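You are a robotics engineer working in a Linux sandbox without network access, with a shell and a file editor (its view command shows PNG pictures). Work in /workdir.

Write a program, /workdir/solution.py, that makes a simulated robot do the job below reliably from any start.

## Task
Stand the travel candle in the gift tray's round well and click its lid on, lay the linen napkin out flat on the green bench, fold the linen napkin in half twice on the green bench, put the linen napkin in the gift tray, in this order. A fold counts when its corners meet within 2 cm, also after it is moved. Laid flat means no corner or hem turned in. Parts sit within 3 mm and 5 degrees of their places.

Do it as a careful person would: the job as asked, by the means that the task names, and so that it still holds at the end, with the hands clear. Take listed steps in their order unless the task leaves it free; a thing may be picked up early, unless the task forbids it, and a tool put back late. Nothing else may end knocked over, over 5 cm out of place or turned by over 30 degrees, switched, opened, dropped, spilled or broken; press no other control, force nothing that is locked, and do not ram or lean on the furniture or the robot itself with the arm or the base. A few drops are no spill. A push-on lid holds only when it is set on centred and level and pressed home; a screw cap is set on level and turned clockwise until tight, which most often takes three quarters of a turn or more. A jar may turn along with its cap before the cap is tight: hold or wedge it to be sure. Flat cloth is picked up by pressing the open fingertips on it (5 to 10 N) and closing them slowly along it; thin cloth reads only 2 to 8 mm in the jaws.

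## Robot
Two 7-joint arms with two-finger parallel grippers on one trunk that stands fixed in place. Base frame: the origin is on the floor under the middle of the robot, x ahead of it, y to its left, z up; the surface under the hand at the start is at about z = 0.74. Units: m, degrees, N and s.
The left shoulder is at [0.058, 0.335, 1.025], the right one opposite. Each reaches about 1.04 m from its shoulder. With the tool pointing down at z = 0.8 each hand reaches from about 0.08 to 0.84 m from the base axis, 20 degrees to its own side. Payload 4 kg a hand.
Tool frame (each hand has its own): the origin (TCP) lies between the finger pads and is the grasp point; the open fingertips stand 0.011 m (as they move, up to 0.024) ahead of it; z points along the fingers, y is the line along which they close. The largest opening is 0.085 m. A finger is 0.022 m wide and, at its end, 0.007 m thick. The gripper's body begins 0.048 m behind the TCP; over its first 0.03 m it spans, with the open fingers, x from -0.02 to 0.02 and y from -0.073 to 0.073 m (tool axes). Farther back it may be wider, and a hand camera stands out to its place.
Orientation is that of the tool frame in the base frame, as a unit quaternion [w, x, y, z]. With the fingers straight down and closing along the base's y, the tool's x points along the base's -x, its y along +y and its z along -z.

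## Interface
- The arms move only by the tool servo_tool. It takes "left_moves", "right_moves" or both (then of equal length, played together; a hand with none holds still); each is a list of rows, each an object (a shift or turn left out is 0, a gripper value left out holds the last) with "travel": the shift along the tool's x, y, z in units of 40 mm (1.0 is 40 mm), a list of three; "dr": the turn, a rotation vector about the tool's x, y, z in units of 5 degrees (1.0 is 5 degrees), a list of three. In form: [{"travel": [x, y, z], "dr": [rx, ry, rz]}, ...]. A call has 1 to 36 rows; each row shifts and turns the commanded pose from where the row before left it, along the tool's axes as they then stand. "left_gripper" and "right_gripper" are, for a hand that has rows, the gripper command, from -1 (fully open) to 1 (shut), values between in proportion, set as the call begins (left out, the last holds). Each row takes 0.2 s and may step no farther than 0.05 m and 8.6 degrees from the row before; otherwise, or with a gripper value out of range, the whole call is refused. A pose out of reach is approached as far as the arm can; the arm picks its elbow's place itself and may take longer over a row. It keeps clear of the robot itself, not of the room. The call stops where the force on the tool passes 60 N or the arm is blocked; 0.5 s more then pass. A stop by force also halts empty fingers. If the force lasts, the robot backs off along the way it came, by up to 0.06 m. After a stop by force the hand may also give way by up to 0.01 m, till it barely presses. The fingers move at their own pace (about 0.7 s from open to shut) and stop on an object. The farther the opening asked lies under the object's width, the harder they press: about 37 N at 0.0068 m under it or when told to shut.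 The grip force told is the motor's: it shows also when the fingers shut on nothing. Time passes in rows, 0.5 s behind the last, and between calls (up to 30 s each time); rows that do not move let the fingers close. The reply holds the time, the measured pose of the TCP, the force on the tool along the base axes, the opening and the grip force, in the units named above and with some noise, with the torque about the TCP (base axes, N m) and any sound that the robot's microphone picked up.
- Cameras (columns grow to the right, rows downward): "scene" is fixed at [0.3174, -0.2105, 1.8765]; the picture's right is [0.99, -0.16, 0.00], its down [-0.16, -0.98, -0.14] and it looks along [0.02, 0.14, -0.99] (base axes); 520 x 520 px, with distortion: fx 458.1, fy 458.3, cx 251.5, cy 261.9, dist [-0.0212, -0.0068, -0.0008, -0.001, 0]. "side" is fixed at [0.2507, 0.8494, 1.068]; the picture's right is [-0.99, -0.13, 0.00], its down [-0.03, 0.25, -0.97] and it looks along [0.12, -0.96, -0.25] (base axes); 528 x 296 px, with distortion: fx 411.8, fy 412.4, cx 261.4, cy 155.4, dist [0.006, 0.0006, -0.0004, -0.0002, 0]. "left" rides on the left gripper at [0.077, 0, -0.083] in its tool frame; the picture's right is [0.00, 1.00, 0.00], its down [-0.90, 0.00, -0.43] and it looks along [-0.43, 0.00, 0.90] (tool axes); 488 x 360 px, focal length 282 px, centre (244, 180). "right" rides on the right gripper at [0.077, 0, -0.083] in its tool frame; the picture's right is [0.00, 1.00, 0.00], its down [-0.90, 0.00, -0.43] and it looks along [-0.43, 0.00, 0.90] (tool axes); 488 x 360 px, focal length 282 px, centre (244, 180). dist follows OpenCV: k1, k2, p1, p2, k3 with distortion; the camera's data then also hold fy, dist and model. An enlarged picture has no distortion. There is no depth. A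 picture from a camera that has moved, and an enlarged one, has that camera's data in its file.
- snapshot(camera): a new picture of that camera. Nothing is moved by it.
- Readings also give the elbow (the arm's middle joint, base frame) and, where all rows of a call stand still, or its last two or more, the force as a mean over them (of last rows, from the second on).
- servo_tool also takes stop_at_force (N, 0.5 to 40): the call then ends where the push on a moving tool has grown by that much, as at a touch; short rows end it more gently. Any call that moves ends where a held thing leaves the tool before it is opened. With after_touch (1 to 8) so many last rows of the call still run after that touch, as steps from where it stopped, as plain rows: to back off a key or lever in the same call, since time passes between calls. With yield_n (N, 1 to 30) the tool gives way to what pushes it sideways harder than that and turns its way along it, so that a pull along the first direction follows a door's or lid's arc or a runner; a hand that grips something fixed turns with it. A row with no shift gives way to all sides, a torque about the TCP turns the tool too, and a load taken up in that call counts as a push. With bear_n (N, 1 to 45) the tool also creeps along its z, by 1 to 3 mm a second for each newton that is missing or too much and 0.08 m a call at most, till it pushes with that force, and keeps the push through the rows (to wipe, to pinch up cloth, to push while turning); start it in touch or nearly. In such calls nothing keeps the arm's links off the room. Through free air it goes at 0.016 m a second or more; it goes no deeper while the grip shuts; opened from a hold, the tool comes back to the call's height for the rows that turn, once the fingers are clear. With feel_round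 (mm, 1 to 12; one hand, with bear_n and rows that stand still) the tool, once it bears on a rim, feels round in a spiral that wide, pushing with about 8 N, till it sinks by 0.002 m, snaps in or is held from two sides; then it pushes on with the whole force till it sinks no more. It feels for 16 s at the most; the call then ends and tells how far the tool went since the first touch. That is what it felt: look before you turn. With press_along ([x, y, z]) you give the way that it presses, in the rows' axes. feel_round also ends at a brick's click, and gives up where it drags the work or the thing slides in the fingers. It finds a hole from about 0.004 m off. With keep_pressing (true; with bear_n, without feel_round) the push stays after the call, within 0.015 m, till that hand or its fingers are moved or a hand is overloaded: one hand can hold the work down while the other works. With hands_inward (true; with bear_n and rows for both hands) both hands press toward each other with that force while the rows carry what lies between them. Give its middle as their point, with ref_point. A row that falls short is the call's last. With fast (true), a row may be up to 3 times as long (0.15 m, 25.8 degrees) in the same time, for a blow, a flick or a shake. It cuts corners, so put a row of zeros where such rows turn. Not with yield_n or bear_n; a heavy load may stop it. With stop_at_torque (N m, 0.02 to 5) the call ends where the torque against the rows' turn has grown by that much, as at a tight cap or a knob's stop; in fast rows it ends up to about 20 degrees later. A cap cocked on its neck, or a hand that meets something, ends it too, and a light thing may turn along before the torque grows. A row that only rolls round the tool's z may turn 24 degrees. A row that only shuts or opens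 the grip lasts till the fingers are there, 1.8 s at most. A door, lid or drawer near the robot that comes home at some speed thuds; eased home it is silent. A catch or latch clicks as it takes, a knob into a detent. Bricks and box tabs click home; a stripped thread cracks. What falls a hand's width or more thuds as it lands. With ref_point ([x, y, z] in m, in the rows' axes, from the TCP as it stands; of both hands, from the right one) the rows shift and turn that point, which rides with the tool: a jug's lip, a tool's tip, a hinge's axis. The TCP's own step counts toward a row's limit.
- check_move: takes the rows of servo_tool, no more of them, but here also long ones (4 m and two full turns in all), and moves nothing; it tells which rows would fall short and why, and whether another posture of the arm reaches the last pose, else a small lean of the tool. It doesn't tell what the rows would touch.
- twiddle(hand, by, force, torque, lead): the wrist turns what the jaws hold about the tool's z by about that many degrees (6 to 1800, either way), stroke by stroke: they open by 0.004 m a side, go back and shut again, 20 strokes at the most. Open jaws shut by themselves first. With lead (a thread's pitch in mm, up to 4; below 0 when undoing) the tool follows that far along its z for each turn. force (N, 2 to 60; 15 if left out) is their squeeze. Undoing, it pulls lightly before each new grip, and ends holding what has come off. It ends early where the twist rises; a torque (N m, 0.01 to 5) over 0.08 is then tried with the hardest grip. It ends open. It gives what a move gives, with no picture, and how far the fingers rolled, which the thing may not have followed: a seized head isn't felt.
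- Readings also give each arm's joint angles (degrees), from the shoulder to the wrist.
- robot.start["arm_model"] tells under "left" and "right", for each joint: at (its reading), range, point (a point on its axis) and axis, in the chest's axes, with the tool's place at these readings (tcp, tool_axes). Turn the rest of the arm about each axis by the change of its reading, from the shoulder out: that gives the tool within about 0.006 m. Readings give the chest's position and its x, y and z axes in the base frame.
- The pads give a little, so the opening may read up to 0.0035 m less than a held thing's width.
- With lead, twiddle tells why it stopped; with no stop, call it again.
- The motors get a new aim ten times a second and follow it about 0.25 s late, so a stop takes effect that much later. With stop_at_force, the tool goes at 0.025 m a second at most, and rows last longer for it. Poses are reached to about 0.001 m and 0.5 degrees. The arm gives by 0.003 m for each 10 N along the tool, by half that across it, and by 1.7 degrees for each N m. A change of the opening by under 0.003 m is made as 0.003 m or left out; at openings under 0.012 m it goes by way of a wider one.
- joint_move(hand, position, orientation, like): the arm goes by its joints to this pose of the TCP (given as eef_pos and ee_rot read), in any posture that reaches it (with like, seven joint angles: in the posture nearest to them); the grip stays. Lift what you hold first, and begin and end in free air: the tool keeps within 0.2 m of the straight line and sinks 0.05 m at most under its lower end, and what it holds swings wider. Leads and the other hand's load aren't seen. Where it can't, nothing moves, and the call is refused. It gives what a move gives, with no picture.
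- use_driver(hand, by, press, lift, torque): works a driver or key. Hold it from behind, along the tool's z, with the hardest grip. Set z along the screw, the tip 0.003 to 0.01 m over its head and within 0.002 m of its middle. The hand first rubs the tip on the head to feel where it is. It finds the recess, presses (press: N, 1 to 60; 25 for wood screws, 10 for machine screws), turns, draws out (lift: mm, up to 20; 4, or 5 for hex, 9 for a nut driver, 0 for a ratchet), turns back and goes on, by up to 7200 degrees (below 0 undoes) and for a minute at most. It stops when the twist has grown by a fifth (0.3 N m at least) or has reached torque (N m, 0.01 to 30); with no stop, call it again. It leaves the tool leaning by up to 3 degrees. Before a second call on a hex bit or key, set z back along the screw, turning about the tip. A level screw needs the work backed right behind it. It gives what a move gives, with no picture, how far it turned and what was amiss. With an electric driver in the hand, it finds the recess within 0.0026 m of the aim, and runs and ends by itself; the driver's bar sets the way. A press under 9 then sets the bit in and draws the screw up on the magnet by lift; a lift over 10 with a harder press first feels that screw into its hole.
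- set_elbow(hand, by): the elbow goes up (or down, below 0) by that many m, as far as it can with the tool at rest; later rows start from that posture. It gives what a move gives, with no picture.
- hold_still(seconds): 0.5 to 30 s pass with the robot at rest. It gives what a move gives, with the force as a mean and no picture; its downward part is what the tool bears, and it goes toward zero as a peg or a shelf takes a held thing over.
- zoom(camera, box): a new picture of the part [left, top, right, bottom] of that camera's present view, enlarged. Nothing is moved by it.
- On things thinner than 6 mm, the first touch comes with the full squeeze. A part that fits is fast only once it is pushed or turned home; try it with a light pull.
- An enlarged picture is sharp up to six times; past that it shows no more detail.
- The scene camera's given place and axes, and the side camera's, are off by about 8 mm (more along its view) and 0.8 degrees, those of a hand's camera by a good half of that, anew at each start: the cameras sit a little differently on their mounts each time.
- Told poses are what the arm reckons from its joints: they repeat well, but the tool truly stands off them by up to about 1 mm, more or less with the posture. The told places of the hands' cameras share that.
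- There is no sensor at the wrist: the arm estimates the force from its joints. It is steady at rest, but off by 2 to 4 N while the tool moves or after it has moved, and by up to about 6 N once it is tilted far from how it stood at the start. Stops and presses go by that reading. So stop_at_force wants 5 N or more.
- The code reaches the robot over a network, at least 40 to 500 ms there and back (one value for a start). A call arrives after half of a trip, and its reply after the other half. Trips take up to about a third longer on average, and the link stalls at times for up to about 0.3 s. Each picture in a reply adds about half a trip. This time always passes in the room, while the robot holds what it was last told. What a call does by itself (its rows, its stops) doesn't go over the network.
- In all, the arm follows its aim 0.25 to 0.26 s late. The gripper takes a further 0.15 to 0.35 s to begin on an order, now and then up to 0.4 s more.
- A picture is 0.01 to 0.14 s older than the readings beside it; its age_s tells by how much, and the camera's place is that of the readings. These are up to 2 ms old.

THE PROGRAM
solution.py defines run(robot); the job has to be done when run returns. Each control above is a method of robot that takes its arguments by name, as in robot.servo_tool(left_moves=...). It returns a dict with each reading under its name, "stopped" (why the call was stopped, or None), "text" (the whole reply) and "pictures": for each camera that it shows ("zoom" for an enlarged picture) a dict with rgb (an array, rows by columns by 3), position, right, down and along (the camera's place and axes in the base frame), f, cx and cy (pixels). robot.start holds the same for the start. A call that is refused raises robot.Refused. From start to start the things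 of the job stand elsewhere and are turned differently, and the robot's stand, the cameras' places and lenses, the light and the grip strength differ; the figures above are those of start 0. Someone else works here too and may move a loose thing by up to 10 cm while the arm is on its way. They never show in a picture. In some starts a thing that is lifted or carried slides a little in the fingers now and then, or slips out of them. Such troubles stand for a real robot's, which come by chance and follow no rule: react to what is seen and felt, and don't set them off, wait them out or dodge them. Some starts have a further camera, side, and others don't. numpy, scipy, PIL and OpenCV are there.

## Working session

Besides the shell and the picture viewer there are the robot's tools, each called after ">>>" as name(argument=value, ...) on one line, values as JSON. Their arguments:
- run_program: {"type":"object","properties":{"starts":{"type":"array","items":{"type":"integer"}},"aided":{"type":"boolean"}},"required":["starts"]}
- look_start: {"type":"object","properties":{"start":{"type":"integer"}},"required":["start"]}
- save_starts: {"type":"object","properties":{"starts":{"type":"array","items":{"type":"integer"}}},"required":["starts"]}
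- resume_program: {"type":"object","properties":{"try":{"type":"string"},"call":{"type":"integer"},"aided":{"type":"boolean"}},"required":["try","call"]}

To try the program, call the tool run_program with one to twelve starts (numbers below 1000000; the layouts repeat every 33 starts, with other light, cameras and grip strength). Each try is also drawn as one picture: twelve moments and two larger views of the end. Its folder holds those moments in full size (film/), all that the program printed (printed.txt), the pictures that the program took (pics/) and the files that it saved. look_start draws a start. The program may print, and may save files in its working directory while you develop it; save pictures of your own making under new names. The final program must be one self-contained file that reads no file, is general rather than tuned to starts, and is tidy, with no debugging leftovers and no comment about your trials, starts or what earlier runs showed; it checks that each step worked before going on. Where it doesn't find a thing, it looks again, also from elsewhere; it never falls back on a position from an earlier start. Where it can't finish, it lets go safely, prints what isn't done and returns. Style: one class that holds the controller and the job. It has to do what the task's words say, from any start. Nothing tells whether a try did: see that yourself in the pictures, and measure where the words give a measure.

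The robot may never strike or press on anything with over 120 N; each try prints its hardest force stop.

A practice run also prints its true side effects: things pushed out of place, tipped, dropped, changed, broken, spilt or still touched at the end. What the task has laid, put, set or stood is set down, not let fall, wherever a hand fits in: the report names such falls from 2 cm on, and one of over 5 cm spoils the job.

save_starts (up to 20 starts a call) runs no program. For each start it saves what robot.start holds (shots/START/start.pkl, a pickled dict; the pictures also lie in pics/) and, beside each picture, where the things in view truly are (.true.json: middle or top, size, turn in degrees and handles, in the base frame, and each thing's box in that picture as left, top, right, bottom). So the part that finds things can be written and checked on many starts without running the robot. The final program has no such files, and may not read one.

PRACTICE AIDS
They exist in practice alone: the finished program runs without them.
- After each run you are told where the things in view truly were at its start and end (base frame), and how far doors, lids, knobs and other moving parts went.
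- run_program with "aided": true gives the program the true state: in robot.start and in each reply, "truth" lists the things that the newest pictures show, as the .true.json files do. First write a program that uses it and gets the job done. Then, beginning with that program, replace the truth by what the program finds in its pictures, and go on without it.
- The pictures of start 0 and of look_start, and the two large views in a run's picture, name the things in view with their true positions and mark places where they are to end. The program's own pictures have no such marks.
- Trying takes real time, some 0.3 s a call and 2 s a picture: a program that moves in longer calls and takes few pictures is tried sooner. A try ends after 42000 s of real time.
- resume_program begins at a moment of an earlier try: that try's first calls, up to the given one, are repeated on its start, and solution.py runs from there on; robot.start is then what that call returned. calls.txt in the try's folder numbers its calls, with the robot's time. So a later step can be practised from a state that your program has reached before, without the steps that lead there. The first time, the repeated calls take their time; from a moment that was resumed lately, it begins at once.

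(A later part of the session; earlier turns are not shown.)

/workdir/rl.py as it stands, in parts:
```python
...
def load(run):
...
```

```bash
cd /workdir; cat h2.py h3.py; cat an24.py an25.py; ls runs; ls runs/022_* | head -30; ls live; cat live/current.py | tail -80
```

```text
import sys; sys.path.insert(0,'/workdir')
from cv import *
from st import groups
from fake import G,Fake,load
J=G['GiftPacker']
def outl(run,i): return pickle.load(open(f'ds/{run}.pkl','rb'))[i]['napkin']
def rect(c,a,b,t=0):
    pts=grid_around(c,.3,.0015,0); d=pts[...,:2]-c; o=trace((abs(d@toward(t))<a/2)&(abs(d@toward(t+90))<b/2),pts); return {'outline':o,'red':np.zeros(len(o),bool),'whole':True}
FRONT=float(sys.argv[1]); TY=float(sys.argv[2]); X=max(FRONT+.205,.525); Y=max(TY+.336,0); V=int(sys.argv[3])
def cal(s): s.front=FRONT; s.well=np.array([FRONT+.08,TY]); s.tray=s.well+[.111,0]; s.tray_axis=np.array([-1.,0])
J.stand_candle=cal
for n in ('locate_tray','close_candle'): setattr(J,n,lambda s:None)
J.see_napkin=lambda s:seq.pop(0); J.look=lambda s,h:True
G['project']=lambda v,p:np.ones((4,2))*50; Fake.zoom=lambda s,**k:s.r
G['find_newcomer']=lambda *a:rect((FRONT+.224,TY),.17,.17)['outline']
o=Fake.servo_tool
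def st_(s,**k):
    r=o(s,**k)
    for h in HANDS: r[h+'_width']=max(r[h+'_width'],0.004); r[h+'_grasp_force']=20*(r[h+'_width']<0.005)
    ps={h:job_at(r,h) for h in HANDS}
    if V: print({a.replace('_moves','').replace('_gripper','G'):(len(b) if 'moves' in a else round(b,2)) for a,b in k.items()},*[np.round(ps[h],3) for h in HANDS if h+'_moves' in k],'gap %.3f'%gap(*[arm_balls(h,ps[h]) for h in HANDS]))
    r['time_s']+=float(sys.argv[4]); return r
Fake.thing=lambda s,n:None
Fake.servo_tool=st_
def job_at(r,h):
    j=J.__new__(J); j.now=r; return j.at(h)
st=load('008_start2')[0][2]
F=lambda:[rect((X,Y),.336,.336),rect((FRONT+.122,max(Y,.02)),.172,.338,3),rect((FRONT+.122,max(Y,.02)),.17,.17,3)]
seq=F()+F() if V else [outl('008_start28',0),outl('012_start27',2),outl('013_start5',7),outl('013_start5',7),outl('013_start5',7)]+F()[:2]+[rect((FRONT+.122,max(Y,.02)),.17,.19,3)]+F()+F()
try: G['_run'](Fake(st))
except IndexError: print('end')
# dry run of the live code's trial step
import sys; sys.path.insert(0,'/workdir')
from cv import *
from fake import Fake,load
G={'note':lambda *a:print('   ',*a)}; exec(open('live/current.py').read(),G)
J=G['Live']
def rect(c,a,b,t=0):
    pts=grid_around(c,.3,.0015,0); d=pts[...,:2]-c; o=trace((abs(d@toward(t))<a/2)&(abs(d@toward(t+90))<b/2),pts); return {'outline':o,'red':np.zeros(len(o),bool),'whole':True}
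FRONT=float(sys.argv[1]); TY=float(sys.argv[2]); X=max(FRONT+.205,.525); Y=max(TY+.336,0); V=int(sys.argv[3])
def cal(s): s.front=FRONT; s.well=np.array([FRONT+.08,TY]); s.tray=s.well+[.111,0]; s.tray_axis=np.array([-1.,0])
J.stand_candle=cal
for n in ('locate_tray','close_candle'): setattr(J,n,lambda s:None)
J.see_napkin=lambda s:seq.pop(0); J.look=lambda s,h:True
G['project']=lambda v,p:np.ones((4,2))*50; Fake.zoom=lambda s,**k:s.r; Fake.hold_still=lambda s,**k:s.r
G['find_newcomer']=lambda *a:rect((FRONT+.224,TY),.17,.17)['outline']
o=Fake.servo_tool
def st_(s,**k):
    r=o(s,**k)
    for h in HANDS: r[h+'_width']=max(r[h+'_width'],0.004); r[h+'_grasp_force']=20*(r[h+'_width']<0.005)
    ps={h:job_at(r,h) for h in HANDS}
    if V and job.stage!='spread': print({a.replace('_moves','').replace('_gripper','G'):(len(b) if 'moves' in a else round(b,2)) for a,b in k.items()},*[np.round(ps[h],3).tolist() for h in HANDS if h+'_moves' in k],'gap %.3f'%gap(*[arm_balls(h,ps[h]) for h in HANDS]))
    return r
Fake.thing=lambda s,n:{'own_corners':np.random.rand(4,3).tolist(),'lies_open':1,'top_z':.75}
Fake.servo_tool=st_
def job_at(r,h):
    j=J.__new__(J); j.now=r; return j.at(h)
st=load('008_start2')[0][2]
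H=max(FRONT+.03,.39)+.085
seq=[rect((X,Y),.336,.336)]+[rect((H,max(Y,.02)),.172,.338,1)]*int(sys.argv[4])+[rect((FRONT+.135,max(Y,.02)),.17,.17,3)]*2
job=J(Fake(st))
try:
    for _ in range(40): job.step()
except IndexError: print('end')
import re,glob,sys,numpy as np,collections,pickle
rows=[]
for f in sorted(glob.glob('runs/022*/log.txt')):
    for l in open(f):
        if l.startswith('#'): n=int(l.split()[0][1:])
        if l.startswith('    RESULT'):
            p=l.split('|'); w=p[0].split()
            rows.append(dict(run=f[14:16],n=n,v=w[1],k=int(w[2][1:]),wl=float(w[4]),wr=float(w[5]),b=np.array(p[1].split()[1:],float),a=np.array(p[2].split()[1:],float),g=np.array(p[3].split()[1:],float)))
pickle.dump(rows,open('trials22.pkl','wb'))
if __name__=='__main__':
  for sel,name in ((lambda r:r['k']==0,'k0'),(lambda r:r['k']>0,'later')):
    print(name)
    for v in sorted({r['v'] for r in rows}):
        R=[r for r in rows if r['v']==v and sel(r)]
        held=[r for r in R if 2.5<r['wr']<20 and r['wl']<20]
        sp=np.array([np.ptp(r['a']) for r in held]); g=np.array([r['g'][2:].max() for r in held])
        print('%-22s n%3d empty%3d top-only%3d held%3d | spread<=10:%3d <=15:%3d <=20:%3d | gap<=10:%3d <=15:%3d | W>4.5: %d'%(v,len(R),sum(r['wr']>20 or r['wl']>20 for r in R),sum(r['wr']<=2.5 for r in R),len(held),(sp<=10).sum(),(sp<=15).sum(),(sp<=20).sum(),(g<=10).sum(),(g<=15).sum(),sum(r['wr']>4.5 for r in held)))
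# contact forces between the arms in the trials
import re,glob,ast,numpy as np
from scipy.spatial.transform import Rotation as R
G={'note':print}; exec(open('live/current.py').read(),G)
out=[]
for f in sorted(glob.glob('runs/022*/log.txt')):
    cur=None
    for l in open(f):
        if l.startswith('    TRY'): cur=dict(run=f[14:16],v=l.split()[1],ori={},F=[],p={})
        if cur is None: continue
        if l.startswith('#'): n=int(l.split()[0][1:])
        m=re.search(r"joint_move \{'hand': '(\w+)'.*'orientation': (\[.*?\])",l)
        if m:
            q=ast.literal_eval(m[2]); cur['ori'][m[1][0]]=R.from_quat([*q[1:],q[0]]).as_matrix()[:,2]
        elif 'servo' in l:
            for h,p,F in re.findall(r'\| ([lr]) (\[.*?\]) F(\[.*?\])',l):
                F=ast.literal_eval(F); cur['F'].append((np.hypot(*F[:2]),n,h))
                if 'bear_n' in l: cur['p'][h]=ast.literal_eval(p)
        if 'RESULT' in l: cur['n']=n; cur['W']=l.split()[4:6]; out.append(cur); cur=None
for run in sorted({c['run'] for c in out}):
    C=[c for c in out if c['run']==run]
    print(run,len(C),'max side force >8:',sum(max(c['F'])[0]>8 for c in C),' by rise',{v:(sum(max(c['F'])[0]>8 for c in C if c['v']==v),sum(c['v']==v for c in C)) for v in ('0.0','0.035','0.05','0.065')},'hem x',np.round(np.percentile([c['p']['r'][0] for c in C if 'r' in c['p']],[0,50,100]),3))
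for c in out:
    if c['run'] in ('34','61','47') and c['v'] in ('0.065','0.05') and len(c['p'])==2: print(c['run'],c['n'],c['v'],c['p']['r'][:2],c['p']['l'][:2],{h:round(np.degrees(np.arcsin(o[0]))) for h,o in c['ori'].items()},'%.0f'%max(c['F'])[0],max(c['F'])[1]-c['n'],c['W'])
003_start0
004_start0
004_start11
004_start12
004_start2
004_start3
004_start4
004_start8
004_start9
005_start1
005_start10
005_start15
005_start17
005_start2
005_start20
005_start21
005_start26
005_start40
005_start45
005_start49
005_start63
006_start1
006_start13
006_start14
006_start16
006_start19
006_start22
006_start23
006_start26
006_start28
006_start40
006_start5
006_start6
007_start34
007_start35
007_start38
007_start39
007_start46
007_start47
007_start49
007_start52
007_start55
007_start56
007_start59
007_start61
008_start0
008_start10
008_start12
008_start13
008_start16
008_start2
008_start22
008_start24
008_start28
008_start30
008_start4
008_start6
009_start0
009_start10
009_start12
009_start14
009_start16
009_start2
009_start22
009_start24
009_start28
009_start30
009_start4
009_start6
010_start30
011_start0
011_start10
011_start12
011_start14
011_start16
011_start2
011_start22
011_start24
011_start28
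011_start30
011_start4
011_start6
012_start0
012_start1
012_start10
012_start13
012_start19
012_start24
012_start27
012_start3
012_start4
012_start5
012_start7
012_start9
013_start0
013_start1
013_start2
013_start26
013_start27
013_start3
013_start4
013_start5
013_start6
013_start7
013_start8
013_start9
014_start10
014_start11
014_start12
014_start13
014_start14
014_start15
014_start16
014_start17
014_start18
014_start19
014_start20
014_start21
015_start0
016_start1
017_start33
017_start34
017_start35
017_start36
017_start37
017_start38
017_start39
017_start40
017_start41
017_start42
017_start44
017_start46
018_start0
018_start10
018_start11
018_start12
018_start13
018_start2
018_start3
018_start4
018_start5
018_start6
018_start8
018_start9
019_start1
019_start14
019_start15
019_start19
019_start2
019_start20
019_start22
019_start25
019_start26
019_start29
019_start31
019_start7
020_start66
020_start69
020_start71
020_start72
020_start74
020_start75
020_start76
020_start77
020_start79
020_start82
020_start87
020_start93
021_start32
021_start67
021_start68
021_start70
021_start73
021_start78
021_start83
021_start84
021_start89
021_start90
021_start94
021_start96
022_start33
022_start34
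022_start35
022_start36
022_start40
022_start43
022_start45
022_start47
022_start52
022_start58
022_start59
022_start61
runs/022_start33:
calls.txt
film.png
log.txt
printed.txt
solution.py

runs/022_start34:
calls.txt
film.png
log.txt
printed.txt
solution.py

runs/022_start35:
log.txt
printed.txt
solution.py

runs/022_start36:
calls.txt
film.png
log.txt
printed.txt
solution.py

runs/022_start40:
log.txt
printed.txt
solution.py
current.py
v_040624.py
v_040721.py
v_040754.py
v_040828.py
        uv = project(view, np.column_stack([frame(outline), np.full(4, 0.75)]))
        lo, hi = np.clip(uv.min(0) - 8, 0, None), np.minimum(uv.max(0) + 8, (488, 360))
        with contextlib.suppress(self.robot.Refused):
            self.robot.zoom(camera='right', box=[int(v) for v in (*lo, *hi)])
        return good and self.now['time_s'] > REPEAT_UNTIL

    def pack_napkin(self):
        self.robot.parts = False
        note('mount', self.mount, 'front', self.front)
        note('lid at 0 well', self.well)
        note('VARIANT', self.front, 'tray', self.tray, self.tray_axis)
        super().pack_napkin()


def run(robot):
    Logged(robot).run()


PATIENCE = 1e9
# rise, opening, force, inset
VARIANTS = [(0.035, 0.046, 8, 0.012), (0.065, 0.046, 8, 0.012), (0.035, 0.046, 18, 0.012), (0.065, 0.038, 8, 0.016),
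            (0.0, 0.046, 12, 0.012), (0.05, 0.054, 8, 0.012)]


class Live(Logged):
    stage, count = 'candle', None

    def corners(self):
        return np.array(self.robot.thing('linen napkin')['own_corners'])

    def do_candle(self):
        self.stand_candle()
        self.close_candle()
        self.robot.parts = False
        note('mount', self.mount, 'front', self.front)
        note('lid at 0 well', self.well)
        note('VARIANT', self.front, 'tray', self.tray, self.tray_axis)
        self.napkin = self.workplace() + [0.1, 0.3]
        self.seen = self.see_napkin()
        return 'spread'

    def do_see(self):
        self.seen = self.see_napkin()
        return 'trial'

    def do_spread(self):
        outline = self.spread_napkin(self.seen)
        c = self.corners()
        near, far = np.argsort(c[:, 0])[:2], np.argsort(c[:, 0])[2:]
        near, far = near[np.argsort(-c[near, 1])], far[np.argsort(-c[far, 1])]
        self.order, self.k = [near[0], far[0], far[1], near[1]], 0
        self.fold_once(outline)
        return 'see'

    def do_trial(self):
        outline = self.seen['outline']
        if not is_folded(outline, 1):
            note('SPOILT')
            return 'spread'
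        self.count = int(self.now['time_s'] * 10) if self.count is None else self.count + 1
        variant = VARIANTS[self.count % len(VARIANTS)]
        c0 = self.corners()[self.order]
        crease, hem = self.middle_line(outline)
        along = turned(unit(crease - hem), 90)
        note('TRY', *variant)
        held = self.take_layers(crease, hem, *variant)
        self.look('right')
        c = self.corners()[self.order]
        tips = self.tips('right')
        note('RESULT', '/'.join(map(str, variant)), 'k%d' % self.k, 'W %.1f %.1f' % tuple(self.width(h) * 1e3 for h in HANDS),
             '| before', *('%3.0f' % abs(v) for v in (c0[:, :2] - hem) @ along * 1e3),
             '| after', *('%3.0f' % abs(v) for v in (c[:, :2] - tips[:2]) @ along * 1e3),
             '| gaps', *('%2.0f' % (length(a - b) * 1e3) for a, b in (c0[:2], c0[2:], c[:2], c[2:])))
        self.k += 1
        self.smooth((crease + hem) / 2, along)
        return 'see'

    def step(self):
        self.stage = getattr(self, 'do_' + self.stage)()
        return self.stage
```

```bash
cd /workdir; python - <<'E'
import re,glob
def show(run,which):
    L=open(f'runs/022_start{run}/log.txt').read().split('\n')
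    idx=[i for i,l in enumerate(L) if l.startswith('    TRY 0.065 0.046')]
    for w in which:
        i=idx[w]
        for l in L[i:]:
            l=re.sub(r"'like': \[.*?\]",'',l); l=re.sub(r" real \d+",'',l); l=l.replace('servo_tool ','').replace('_moves','').replace('_gripper','G').replace("'",'')
            print(l[:230])
            if 'RESULT' in l: break
show(33,[0,1]); show(47,[0,1])
E
grep -h VARIANT runs/022*/log.txt
```

```text
    TRY 0.065 0.046 8 0.012
#325 joint_move {hand: left, position: [0.533, 0.022, 0.89], orientation: [0.001, 0.995, 0.005, -0.105], } t=804.0 | l [0.533, 0.0214, 0.8895] F[0.6, 0.7, -0.9] w0.0852 g0.1
#326 joint_move {hand: right, position: [0.402, 0.021, 0.89], orientation: [-0.001, 0.995, 0.005, 0.105], } t=807.6 | r [0.4017, 0.0208, 0.8896] F[0.7, 0.5, 0.0] w0.0852 g0.2
#327 {left: 2, right: 2, leftG: -0.082, rightG: -0.082} t=809.2 | l [0.5336, 0.0224, 0.8089] F[0.1, -0.4, -1.8] w0.046 g0.1 | r [0.4022, 0.0201, 0.8089] F[0.7, -1.1, 0.6] w0.0464 g0.0
#328 {left: 2} t=810.3 | l [0.5339, 0.0207, 0.7751] F[1.2, -0.2, -1.3] w0.046 g0.1
#329 {left: 2} t=811.4 | l [0.5324, 0.0224, 0.7685] F[1.4, -0.5, -1.1] w0.046 g0.0
#330 {left: 6, bear_n: 8} t=813.2 | l [0.5318, 0.022, 0.7648] F[0.8, 2.4, 8.5] w0.0468 g1.7
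#331 {left: 2, bear_n: 8, leftG: 0.882} t=815.6 | l [0.5325, 0.0199, 0.767] F[1.1, -1.5, 8.9] w0.0068 g5.4
#332 {left: 1, leftG: 1.0} t=821.3 | l [0.5325, 0.0199, 0.767] F[1.2, -1.6, 8.9] w0.0068 g5.3
#333 {left: 1, leftG: 0.769} t=822.8 | l [0.5326, 0.0189, 0.7678] F[1.5, -1.0, 1.8] w0.0088 g0.1
#334 {left: 1, leftG: 1.0} t=824.1 | l [0.533, 0.0201, 0.7676] F[0.7, -0.2, 2.1] w0.0028 g28.5
    W 2.8/28
#335 {left: 5, right: 5} t=825.8 | l [0.5065, 0.0235, 0.8267] F[1.7, -0.8, -2.5] w0.0028 g28.4 | r [0.4018, 0.0208, 0.7991] F[-0.7, -0.4, 1.5] w0.0464 g0.0
#336 {right: 1, rightG: -0.082} t=826.7 | r [0.4026, 0.0209, 0.8084] F[-0.4, 0.2, -0.8] w0.0464 g0.1
#337 {right: 2} t=827.9 | r [0.4014, 0.0203, 0.7743] F[1.1, 0.6, 1.8] w0.0464 g0.1
#338 {right: 1} t=828.8 | r [0.4025, 0.0199, 0.769] F[-0.2, 0.9, 1.7] w0.0464 g0.1
#339 {right: 6, bear_n: 8} t=830.7 | r [0.4039, 0.0211, 0.764] F[-1.5, 0.3, 7.7] w0.0472 g1.8
#340 {right: 2, bear_n: 8, rightG: 0.882} t=833.0 | r [0.4044, 0.0236, 0.7674] F[0.0, 2.4, 8.5] w0.0072 g6.7
#341 {right: 1, rightG: 1.0} t=838.7 | r [0.4044, 0.0236, 0.7674] F[-0.1, 2.4, 8.3] w0.0072 g6.3
#342 {right: 1, rightG: 0.76} t=840.8 | r [0.4041, 0.0234, 0.7679] F[-0.2, 0.9, 1.1] w0.0096 g0.1
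#343 {right: 1, rightG: 1.0} t=846.5 | r [0.4041, 0.0233, 0.7679] F[-0.4, 1.0, 0.8] w0.0032 g10.8
    W 3.2/11
#344 {left: 4, right: 4} t=848.0 | l [0.5325, 0.0213, 0.819] F[-2.3, 0.4, -0.7] w0.0028 g28.8 | r [0.4046, 0.0204, 0.8122] F[3.1, 0.3, -0.5] w0.0032 g10.6
#345 snapshot {camera: right} nap [[0.387, 0.149, 0.741], [0.383, 0.138, 0.741], [0.387, -0.098, 0.744], [0.398, -0.108, 0.746]] open 0.38 top 0.817
    RESULT 0.065/0.046/8/0.012 k0 W 2.8 3.2 | before 167 172 165 167 | after 118 129 128 118 | gaps  5  2 12 15
    TRY 0.065 0.046 8 0.012
#656 joint_move {hand: left, position: [0.534, 0.022, 0.89], orientation: [-0.003, 0.994, -0.031, -0.104], } t=1546.8 | l [0.5343, 0.0218, 0.8892] F[1.2, -1.1, -0.3] w0.0848 g0.0
#657 joint_move {hand: right, position: [0.41, 0.03, 0.89], orientation: [0.003, 0.994, -0.031, 0.104], } t=1550.1 | r [0.4098, 0.03, 0.8902] F[0.4, 1.1, 0.8] w0.0852 g0.0
#658 {left: 2, right: 2, leftG: -0.082, rightG: -0.082} t=1551.7 | l [0.5339, 0.0221, 0.8087] F[1.2, 0.9, -0.4] w0.046 g0.1 | r [0.4099, 0.0301, 0.8088] F[-0.9, 0.7, 0.5] w0.0464 g0.1
#659 {left: 2} t=1552.8 | l [0.5342, 0.0226, 0.7742] F[0.9, 0.7, -1.2] w0.046 g0.0
#660 {left: 1} t=1553.7 | l [0.5339, 0.0225, 0.7694] F[0.6, -1.3, -0.8] w0.046 g0.1
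#661 {left: 6, bear_n: 8} t=1555.6 | l [0.5332, 0.0216, 0.7642] F[1.9, 1.2, 7.9] w0.0464 g1.0
#662 {left: 2, bear_n: 8, leftG: 0.882} t=1557.7 | l [0.5341, 0.0219, 0.767] F[2.0, -1.3, 6.4] w0.0064 g4.5
#663 {left: 1, leftG: 1.0} t=1563.3 | l [0.5341, 0.022, 0.767] F[2.1, -1.3, 6.4] w0.0064 g4.1
#664 {left: 1, leftG: 0.779} t=1565.0 | l [0.534, 0.0218, 0.7677] F[1.3, -0.9, 0.2] w0.01 g0.1
#665 {left: 1, leftG: 1.0} t=1570.7 | l [0.5343, 0.0218, 0.7676] F[0.9, -0.3, 1.0] w0.002 g5.4
    W 2.0/5
#666 {left: 5, right: 5} t=1572.4 | l [0.5078, 0.0259, 0.8257] F[6.6, -0.4, -7.3] w0.002 g5.6 | r [0.4081, 0.0322, 0.8019] F[-5.1, 0.9, 5.4] w0.0464 g0.0
#667 {right: 1, rightG: -0.082} t=1573.3 | r [0.407, 0.031, 0.8061] F[-7.5, 4.0, 1.0] w0.0464 g0.0
#668 {right: 2} t=1574.6 | r [0.4137, 0.0276, 0.7736] F[-0.2, 0.3, -0.4] w0.0464 g0.1
#669 {right: 2} t=1575.6 | r [0.4095, 0.0301, 0.769] F[1.2, 1.0, 1.4] w0.0464 g0.1
#670 {right: 6, bear_n: 8} t=1577.5 | r [0.411, 0.0304, 0.7645] F[-1.4, -1.2, 9.0] w0.0468 g1.1
#671 {right: 2, bear_n: 8, rightG: 0.882} t=1579.8 | r [0.4117, 0.0328, 0.7677] F[0.5, 3.3, 8.0] w0.0068 g3.6
#672 {right: 1, rightG: 1.0} t=1585.5 | r [0.4117, 0.0328, 0.7677] F[0.5, 3.2, 8.1] w0.0068 g4.0
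#673 {right: 1, rightG: 0.769} t=1587.5 | r [0.4115, 0.0331, 0.7685] F[-0.4, 1.6, -0.6] w0.0096 g0.5
#674 {right: 1, rightG: 1.0} t=1593.2 | r [0.4115, 0.0332, 0.7687] F[-0.5, 1.6, -0.7] w0.0032 g10.5
    W 3.2/10
#675 {left: 4, right: 4} t=1594.7 | l [0.5333, 0.0226, 0.8186] F[-2.4, 0.9, -0.4] w0.002 g5.6 | r [0.412, 0.0295, 0.8128] F[2.2, 1.5, -0.2] w0.0032 g11.0
#676 snapshot {camera: right} nap [[0.439, 0.163, 0.742], [0.369, -0.083, 0.741], [0.368, -0.083, 0.742], [0.435, 0.153, 0.749]] open 0.36 top 0.811
    RESULT 0.065/0.046/8/0.012 k1 W 2.0 3.2 | before 164 168 158 161 | after 125 135 115 115 | gaps  8  4 13  1
    TRY 0.065 0.046 8 0.012
#391 joint_move {hand: left, position: [0.581, 0.043, 0.89], orientation: [0.014, 0.986, 0.123, -0.109], } t=953.2 | l [0.5807, 0.043, 0.8901] F[-0.1, 0.9, 1.3] w0.0851 g0.1
#392 joint_move {hand: right, position: [0.459, 0.012, 0.89], orientation: [-0.014, 0.986, 0.123, 0.109], } t=957.8 | r [0.4589, 0.0122, 0.8898] F[-1.1, -1.7, 1.9] w0.0851 g0.2
#393 {left: 2, right: 2, leftG: -0.082, rightG: -0.082} t=959.5 | l [0.581, 0.043, 0.8084] F[-0.7, 0.7, 1.6] w0.0464 g0.1 | r [0.4595, 0.0113, 0.8088] F[-0.6, 0.7, 0.7] w0.0464 g0.1
#394 {left: 2} t=960.8 | l [0.5811, 0.0435, 0.7747] F[0.1, 0.0, 1.3] w0.0464 g0.0
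#395 {left: 1} t=961.9 | l [0.5805, 0.0421, 0.7691] F[-1.5, 0.7, 0.6] w0.0464 g0.0
#396 {left: 6, bear_n: 8} t=963.9 | l [0.5798, 0.0416, 0.7641] F[-2.7, 1.7, 9.4] w0.0472 g1.5
#397 {left: 2, bear_n: 8, leftG: 0.882} t=966.4 | l [0.5801, 0.0407, 0.767] F[0.1, -0.4, 8.7] w0.004 g9.7
#398 {left: 1, leftG: 1.0} t=967.7 | l [0.5801, 0.0415, 0.7668] F[-1.8, 0.2, 9.5] w0.0024 g20.9
    W 2.4/21
#399 {left: 5, right: 5} t=969.5 | l [0.5553, 0.0383, 0.8269] F[3.3, 2.2, -4.3] w0.0019 g20.6 | r [0.4584, 0.0125, 0.8004] F[-4.3, -1.8, 3.3] w0.0464 g0.1
#400 {right: 1, rightG: -0.082} t=970.7 | r [0.4577, 0.0107, 0.8066] F[-5.8, -1.1, -0.3] w0.0464 g0.2
#401 {right: 2} t=972.7 | r [0.4626, 0.0132, 0.7753] F[0.2, -1.0, 1.2] w0.0464 g0.1
#402 {right: 2} t=973.9 | r [0.4592, 0.0131, 0.7684] F[0.2, -1.5, 0.1] w0.0464 g0.1
#403 {right: 6, bear_n: 8} t=976.0 | r [0.4615, 0.0143, 0.7645] F[-1.3, -3.1, 7.4] w0.0467 g0.8
#404 {right: 2, bear_n: 8, rightG: 0.882} t=979.6 | r [0.4624, 0.0141, 0.7674] F[-0.5, -0.5, 7.7] w0.0045 g0.3
#405 {right: 1, rightG: 1.0} t=981.1 | r [0.4622, 0.0142, 0.7673] F[-1.1, 0.4, 7.5] w0.0029 g20.4
    W 2.9/20
#406 {left: 4, right: 4} t=982.8 | l [0.5768, 0.0415, 0.8181] F[-7.9, -1.4, 0.0] w0.0019 g20.6 | r [0.4635, 0.0136, 0.814] F[5.8, -1.0, -1.1] w0.0029 g20.7
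#407 snapshot {camera: right} nap [[0.415, 0.12, 0.741], [0.435, 0.134, 0.741], [0.481, -0.102, 0.741], [0.476, -0.103, 0.744]] open 0.34 top 0.82
    RESULT 0.065/0.046/8/0.012 k2 W 1.9 2.9 | before 158 165 165 167 | after 115 124 116 116 | gaps 22  9 24  6
    TRY 0.065 0.046 8 0.012
#684 joint_move {hand: left, position: [0.598, 0.007, 0.89], orientation: [-0.004, 0.99, -0.095, -0.103], } t=1656.9 | l [0.5976, 0.0073, 0.8898] F[-1.0, 0.8, 0.2] w0.0851 g0.1
#685 {left: 13, right: 13, leftG: -0.082, rightG: -0.082} t=1661.5 | l [0.5977, 0.0077, 0.8898] F[-1.4, 0.6, 1.0] w0.0464 g0.0 | r [0.4843, -0.0057, 0.938] F[-1.7, -1.1, 2.6] w0.0464 g0.1 || right hand out of reach, approached as 
#686 {left: 2, leftG: -0.082} t=1662.7 | l [0.5988, 0.0073, 0.8094] F[-0.5, -0.6, 1.1] w0.0464 g0.0
#687 {left: 2} t=1664.0 | l [0.5981, 0.0074, 0.7739] F[0.0, -0.9, 1.1] w0.0464 g0.1
#688 {left: 1} t=1665.0 | l [0.5972, 0.0078, 0.7696] F[-0.6, 0.8, -0.3] w0.0464 g0.0
#689 {left: 6, bear_n: 8} t=1667.1 | l [0.5965, 0.0074, 0.7638] F[-2.7, 1.2, 8.0] w0.0472 g1.1
#690 {left: 2, bear_n: 8, leftG: 0.882} t=1669.8 | l [0.5968, 0.0064, 0.7665] F[-1.8, -1.0, 7.7] w0.0051 g1.8
#691 {left: 1, leftG: 1.0} t=1675.6 | l [0.5968, 0.0064, 0.7665] F[-1.9, -1.1, 7.7] w0.0051 g3.0
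#692 {left: 1, leftG: 0.809} t=1677.7 | l [0.5966, 0.0063, 0.7668] F[-2.4, 0.5, 0.4] w0.0083 g0.0
#693 {left: 1, leftG: 1.0} t=1679.2 | l [0.5966, 0.0064, 0.7669] F[-2.4, 0.7, 0.2] w0.0029 g20.6
    W 2.9/21
#694 {left: 10, right: 10} t=1682.7 | l [0.5716, 0.0129, 0.8273] F[-0.5, 0.1, 0.1] w0.0029 g21.0 | r [0.4669, 0.0328, 0.7988] F[-0.6, -0.2, 1.7] w0.0464 g0.1
#695 {right: 1, rightG: -0.082} t=1683.8 | r [0.4664, 0.0329, 0.81] F[0.0, -0.5, 1.3] w0.0464 g0.1
#696 {right: 2} t=1685.1 | r [0.4661, 0.033, 0.775] F[-1.4, -1.4, 1.8] w0.0464 g0.1
#697 {right: 1} t=1686.1 | r [0.4664, 0.0329, 0.7686] F[-1.2, -0.6, 1.4] w0.0464 g0.1
#698 {right: 6, bear_n: 8} t=1688.1 | r [0.4695, 0.0332, 0.7652] F[-2.8, -0.7, 7.7] w0.0467 g0.9
#699 {right: 2, bear_n: 8, rightG: 0.882} t=1690.6 | r [0.4698, 0.0337, 0.7676] F[-0.2, -0.6, 8.0] w0.0061 g3.2
#700 {right: 1, rightG: 1.0} t=1696.4 | r [0.4698, 0.0337, 0.7676] F[-0.6, -0.9, 7.9] w0.0061 g3.1
#701 {right: 1, rightG: 0.786} t=1698.3 | r [0.4698, 0.0339, 0.7678] F[-1.2, -0.6, 3.9] w0.0096 g0.0
#702 {right: 1, rightG: 1.0} t=1704.2 | r [0.4696, 0.0338, 0.7681] F[-1.5, -1.2, 3.1] w0.0032 g8.3
    W 3.2/8
#703 {left: 4, right: 4} t=1705.8 | l [0.5963, 0.0082, 0.8182] F[-5.7, 0.4, 0.2] w0.0029 g20.3 | r [0.4703, 0.0318, 0.8139] F[2.6, 0.0, 1.5] w0.0032 g8.3
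#704 snapshot {camera: right} nap [[0.483, 0.155, 0.741], [0.481, 0.152, 0.741], [0.435, -0.078, 0.741], [0.447, -0.092, 0.742]] open 0.35 top 0.821
    RESULT 0.065/0.046/8/0.012 k3 W 2.9 3.2 | before 160 163 170 157 | after 120 123 126 114 | gaps  5 20  4 18
    VARIANT 0.258 tray [0.4496, -0.4366] [-1.0, -0.0]
    VARIANT 0.458 tray [0.6497, -0.3351] [-1.0, -0.0]
    VARIANT 0.208 tray [0.4, -0.4849] [-1.0, -0.0]
    VARIANT 0.308 tray [0.4989, -0.3842] [-1.0, -0.0]
    VARIANT 0.408 tray [0.5994, -0.285] [-1.0, -0.0]
    VARIANT 0.358 tray [0.5504, -0.5369] [-1.0, -0.0]
    VARIANT 0.21 tray [0.3988, -0.3846] [-1.0, -0.0]
    VARIANT 0.408 tray [0.5983, -0.3856] [-1.0, -0.0]
    VARIANT 0.358 tray [0.5509, -0.4338] [-1.0, -0.0]
    VARIANT 0.258 tray [0.4489, -0.4348] [-1.0, -0.0]
    VARIANT 0.308 tray [0.4994, -0.186] [-1.0, -0.0]
    VARIANT 0.458 tray [0.6498, -0.3353] [-1.0, -0.0]
```

```bash
cd /workdir; python - <<'E'
import pickle,numpy as np
rows=pickle.load(open('trials22.pkl','rb'))
for r in rows:
    if r['v'].startswith('0.065/0.046'): print(r['run'],r['n'],'k',r['k'],r['wl'],r['wr'],r['b'],r['a'],r['g'])
E
```

```text
33 345 k 0 2.8 3.2 [167. 172. 165. 167.] [118. 129. 128. 118.] [ 5.  2. 12. 15.]
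33 676 k 1 2.0 3.2 [164. 168. 158. 161.] [125. 135. 115. 115.] [ 8.  4. 13.  1.]
33 1049 k 2 2.8 2.8 [167. 167. 166. 157.] [115. 118. 121.  99.] [ 8.  9. 10. 22.]
33 1364 k 5 3.2 3.2 [168. 170. 164. 164.] [107. 113.  98.  99.] [5. 5. 7. 4.]
33 2730 k 2 2.0 46.4 [157. 171. 166. 148.] [147. 164. 155. 135.] [26. 19. 29. 21.]
34 785 k 1 1.9 2.7 [168. 163. 171. 161.] [113. 128. 139. 119.] [ 5. 16. 18. 23.]
34 1250 k 5 2.7 46.4 [168. 164. 166. 156.] [159. 157. 153. 147.] [ 9. 13.  5. 12.]
34 1439 k 11 2.7 46.4 [167. 163. 164. 160.] [155. 153. 150. 147.] [9. 7. 8. 7.]
34 1625 k 17 1.9 2.7 [166. 160. 165. 146.] [124. 122. 129. 105.] [11. 21.  9. 26.]
34 1814 k 23 0.0 1.6 [167. 165. 166. 155.] [144. 147. 141. 109.] [ 7. 13.  8. 38.]
34 2329 k 3 2.4 3.2 [169. 162. 168. 155.] [123. 120. 108.  93.] [ 7. 14.  8. 15.]
34 2804 k 5 1.9 3.2 [160. 158. 166. 160.] [114. 131. 136. 121.] [ 2. 19. 17. 29.]
34 3140 k 4 2.7 3.2 [161. 163. 166. 165.] [116. 120. 122. 120.] [2. 5. 4. 5.]
36 307 k 2 4.0 2.4 [167. 165. 171. 162.] [117. 116. 121. 100.] [ 4. 12.  2. 24.]
36 708 k 5 1.9 3.2 [168. 162. 168. 159.] [116. 117. 131. 111.] [ 7.  9.  2. 20.]
36 897 k 11 4.0 2.4 [161. 169. 165. 160.] [117. 119. 114.  92.] [12.  5.  8. 23.]
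36 1342 k 3 2.4 3.2 [164. 166. 166. 168.] [116. 119. 118. 120.] [3. 2. 3. 2.]
36 1791 k 3 3.5 3.2 [161. 169. 167. 172.] [114. 117. 119. 118.] [13.  6.  9.  3.]
36 2518 k 3 1.6 2.4 [152. 163. 161. 145.] [ 71. 109. 127.  97.] [14. 25. 40. 35.]
36 3079 k 1 4.5 2.4 [157. 165. 169. 161.] [ 99. 109. 120. 113.] [11. 17. 11. 14.]
40 412 k 0 2.7 2.7 [167. 168. 166. 170.] [120. 132. 120. 120.] [ 5.  6. 17.  7.]
40 750 k 1 3.1 2.7 [160. 168. 169. 163.] [109. 114. 122. 114.] [11. 10.  6. 14.]
40 1184 k 3 2.7 2.7 [164. 164. 170. 158.] [114. 118. 112.  95.] [ 1. 19.  4. 23.]
40 1503 k 5 2.4 3.7 [153. 167. 169. 150.] [103. 118. 117.  93.] [23. 20. 23. 25.]
40 1763 k 5 3.1 46.2 [146. 160. 173. 157.] [140. 153. 158. 148.] [14. 30. 14. 28.]
40 2163 k 1 2.4 45.9 [155. 172. 163. 168.] [145. 156. 151. 156.] [28. 11. 25. 13.]
40 2465 k 5 4.1 2.7 [161. 168. 166. 165.] [116. 133. 117. 116.] [ 9.  4. 25.  3.]
40 2724 k 0 2.4 2.7 [166. 169. 167. 169.] [117. 120. 115. 117.] [4. 3. 4. 3.]
43 311 k 1 2.2 3.3 [159. 173. 164. 167.] [ 92. 102. 114. 112.] [18.  4. 14.  2.]
43 753 k 5 2.2 3.7 [157. 167. 163. 166.] [100. 111. 116. 117.] [12.  3. 12.  1.]
43 1015 k 5 1.9 3.0 [161. 171. 165. 170.] [102. 134. 120. 116.] [11.  5. 32.  7.]
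43 1359 k 1 2.2 3.0 [167. 172. 164. 167.] [118. 130. 118.  83.] [11.  3. 17. 43.]
43 1856 k 3 3.0 3.0 [165. 170. 163. 166.] [118. 125. 118. 113.] [ 5.  4.  7. 10.]
43 2580 k 3 2.2 3.0 [153. 168. 168. 165.] [118. 135. 125.  97.] [16.  7. 19. 40.]
43 2970 k 3 3.0 3.0 [165. 166. 168. 165.] [117. 121. 125. 116.] [ 3.  7.  6. 13.]
45 214 k 0 3.6 2.7 [166. 165. 168. 164.] [117. 115. 128. 119.] [ 2.  4.  2. 10.]
45 895 k 1 4.1 2.7 [132. 167. 168. 166.] [ 90. 135. 137. 134.] [44. 11. 48. 10.]
45 1276 k 3 2.7 46.1 [158. 170. 163. 149.] [157. 163. 147. 129.] [29. 22. 27. 22.]
45 1627 k 3 2.7 2.7 [163. 163. 167. 156.] [119. 119. 116.  92.] [ 2. 12.  2. 25.]
45 2047 k 3 3.2 2.7 [158. 166. 169. 161.] [ 98. 112. 111.  99.] [14. 16. 21. 19.]
45 2411 k 5 3.2 2.7 [157. 168. 167. 158.] [115. 122. 121. 107.] [17. 11. 12. 17.]
45 2785 k 3 2.7 3.2 [168. 165. 168. 169.] [117. 114. 117. 111.] [4. 2. 3. 6.]
47 407 k 2 1.9 2.9 [158. 165. 165. 167.] [115. 124. 116. 116.] [22.  9. 24.  6.]
47 704 k 3 2.9 3.2 [160. 163. 170. 157.] [120. 123. 126. 114.] [ 5. 20.  4. 18.]
47 1378 k 1 2.9 4.0 [166. 168. 167. 158.] [112. 114. 117. 111.] [ 9. 12.  7.  7.]
47 2101 k 1 3.2 3.5 [167. 169. 166. 167.] [118. 121. 119. 117.] [2. 3. 3. 3.]
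47 2693 k 0 2.9 3.5 [170. 168. 168. 166.] [122. 122. 121. 118.] [4. 4. 1. 4.]
52 497 k 1 3.5 2.4 [165. 167. 170. 164.] [115. 122. 122. 113.] [12. 12. 14. 14.]
52 1123 k 1 2.4 2.7 [165. 166. 167. 168.] [117. 124. 127. 122.] [4. 6. 9. 9.]
52 1560 k 3 3.5 2.7 [163. 168. 167. 162.] [119. 134. 133. 120.] [12.  8. 24. 16.]
52 1908 k 3 2.4 2.7 [152. 166. 169. 161.] [110. 116. 113.  99.] [23.  8. 16. 14.]
52 2387 k 3 4.1 11.6 [167. 161. 173. 154.] [125. 131. 147. 115.] [ 9. 22. 16. 37.]
52 2848 k 3 3.2 46.4 [167. 167. 170. 156.] [156. 155. 155. 144.] [ 7. 15.  5. 12.]
52 3200 k 3 4.1 2.7 [164. 169. 168. 151.] [114. 118. 115.  97.] [ 8. 18.  5. 19.]
58 436 k 2 2.4 2.8 [165. 167. 165. 147.] [111. 116. 117.  93.] [ 7. 19. 11. 26.]
58 977 k 1 2.8 3.2 [158. 167. 166. 167.] [ 92. 109. 111. 100.] [14.  1. 28. 11.]
58 1263 k 5 2.4 2.8 [152. 170. 166. 162.] [116. 132. 119. 117.] [24.  6. 21.  3.]
58 1630 k 3 2.4 2.8 [161. 165. 169. 158.] [ 88. 107. 108.  96.] [ 4. 14. 19. 16.]
58 2054 k 3 2.4 2.8 [159. 171. 165. 165.] [ 90. 113. 101.  94.] [18.  1. 32.  7.]
58 2488 k 3 2.8 2.8 [157. 169. 164. 165.] [ 93. 113. 119. 119.] [19.  5. 24.  4.]
58 2915 k 3 4.1 3.6 [167. 168. 168. 168.] [120. 123. 120. 120.] [2. 1. 3. 2.]
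59 369 k 3 2.8 3.2 [158. 171. 163. 167.] [103. 118. 118. 114.] [13.  4. 17.  5.]
59 725 k 5 3.2 46.3 [154. 167. 166. 157.] [148. 157. 157. 151.] [19.  9. 18.  7.]
59 999 k 3 2.4 2.8 [161. 171. 163. 168.] [106. 120. 121. 121.] [15.  5. 17.  1.]
59 1447 k 5 2.4 2.8 [160. 169. 164. 163.] [118. 137. 117. 115.] [10.  4. 22.  3.]
59 1723 k 5 2.0 46.3 [170. 168. 164. 148.] [156. 158. 151. 144.] [ 5. 17.  3.  8.]
59 2185 k 3 3.6 2.4 [164. 166. 168. 164.] [118. 135. 136. 119.] [ 5. 10. 17. 21.]
59 2369 k 9 2.4 2.4 [153. 167. 168. 167.] [102. 122. 121. 114.] [15.  4. 20.  8.]
59 2689 k 5 2.4 46.3 [154. 168. 162. 152.] [144. 158. 149. 138.] [17. 17. 19. 18.]
59 3089 k 5 2.4 2.8 [151. 166. 165. 168.] [107. 118. 116. 117.] [15.  3. 11.  3.]
61 325 k 2 3.2 2.7 [170. 166. 168. 160.] [120. 119. 122. 109.] [ 5. 10.  3. 14.]
61 959 k 5 3.2 3.2 [156. 168. 165. 168.] [107. 115. 122. 118.] [16.  4. 13.  4.]
61 1435 k 5 1.9 45.9 [163. 169. 165. 160.] [154. 160. 155. 150.] [14.  5. 11.  5.]
61 1760 k 5 3.2 2.7 [154. 170. 164. 165.] [107. 116. 121. 117.] [23.  6. 12.  6.]
61 2237 k 1 3.2 2.7 [171. 165. 167. 160.] [134. 135. 130. 118.] [ 8. 15.  1. 17.]
61 2436 k 7 2.7 3.2 [156. 169. 162. 149.] [113. 123. 123. 104.] [16. 17. 14. 24.]
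61 2635 k 13 3.2 10.8 [164. 172. 160. 151.] [134. 143. 133. 123.] [14. 16. 13. 16.]
61 2833 k 19 4.3 3.2 [168. 169. 164. 155.] [115. 116. 129. 116.] [ 4. 16.  4. 18.]
```

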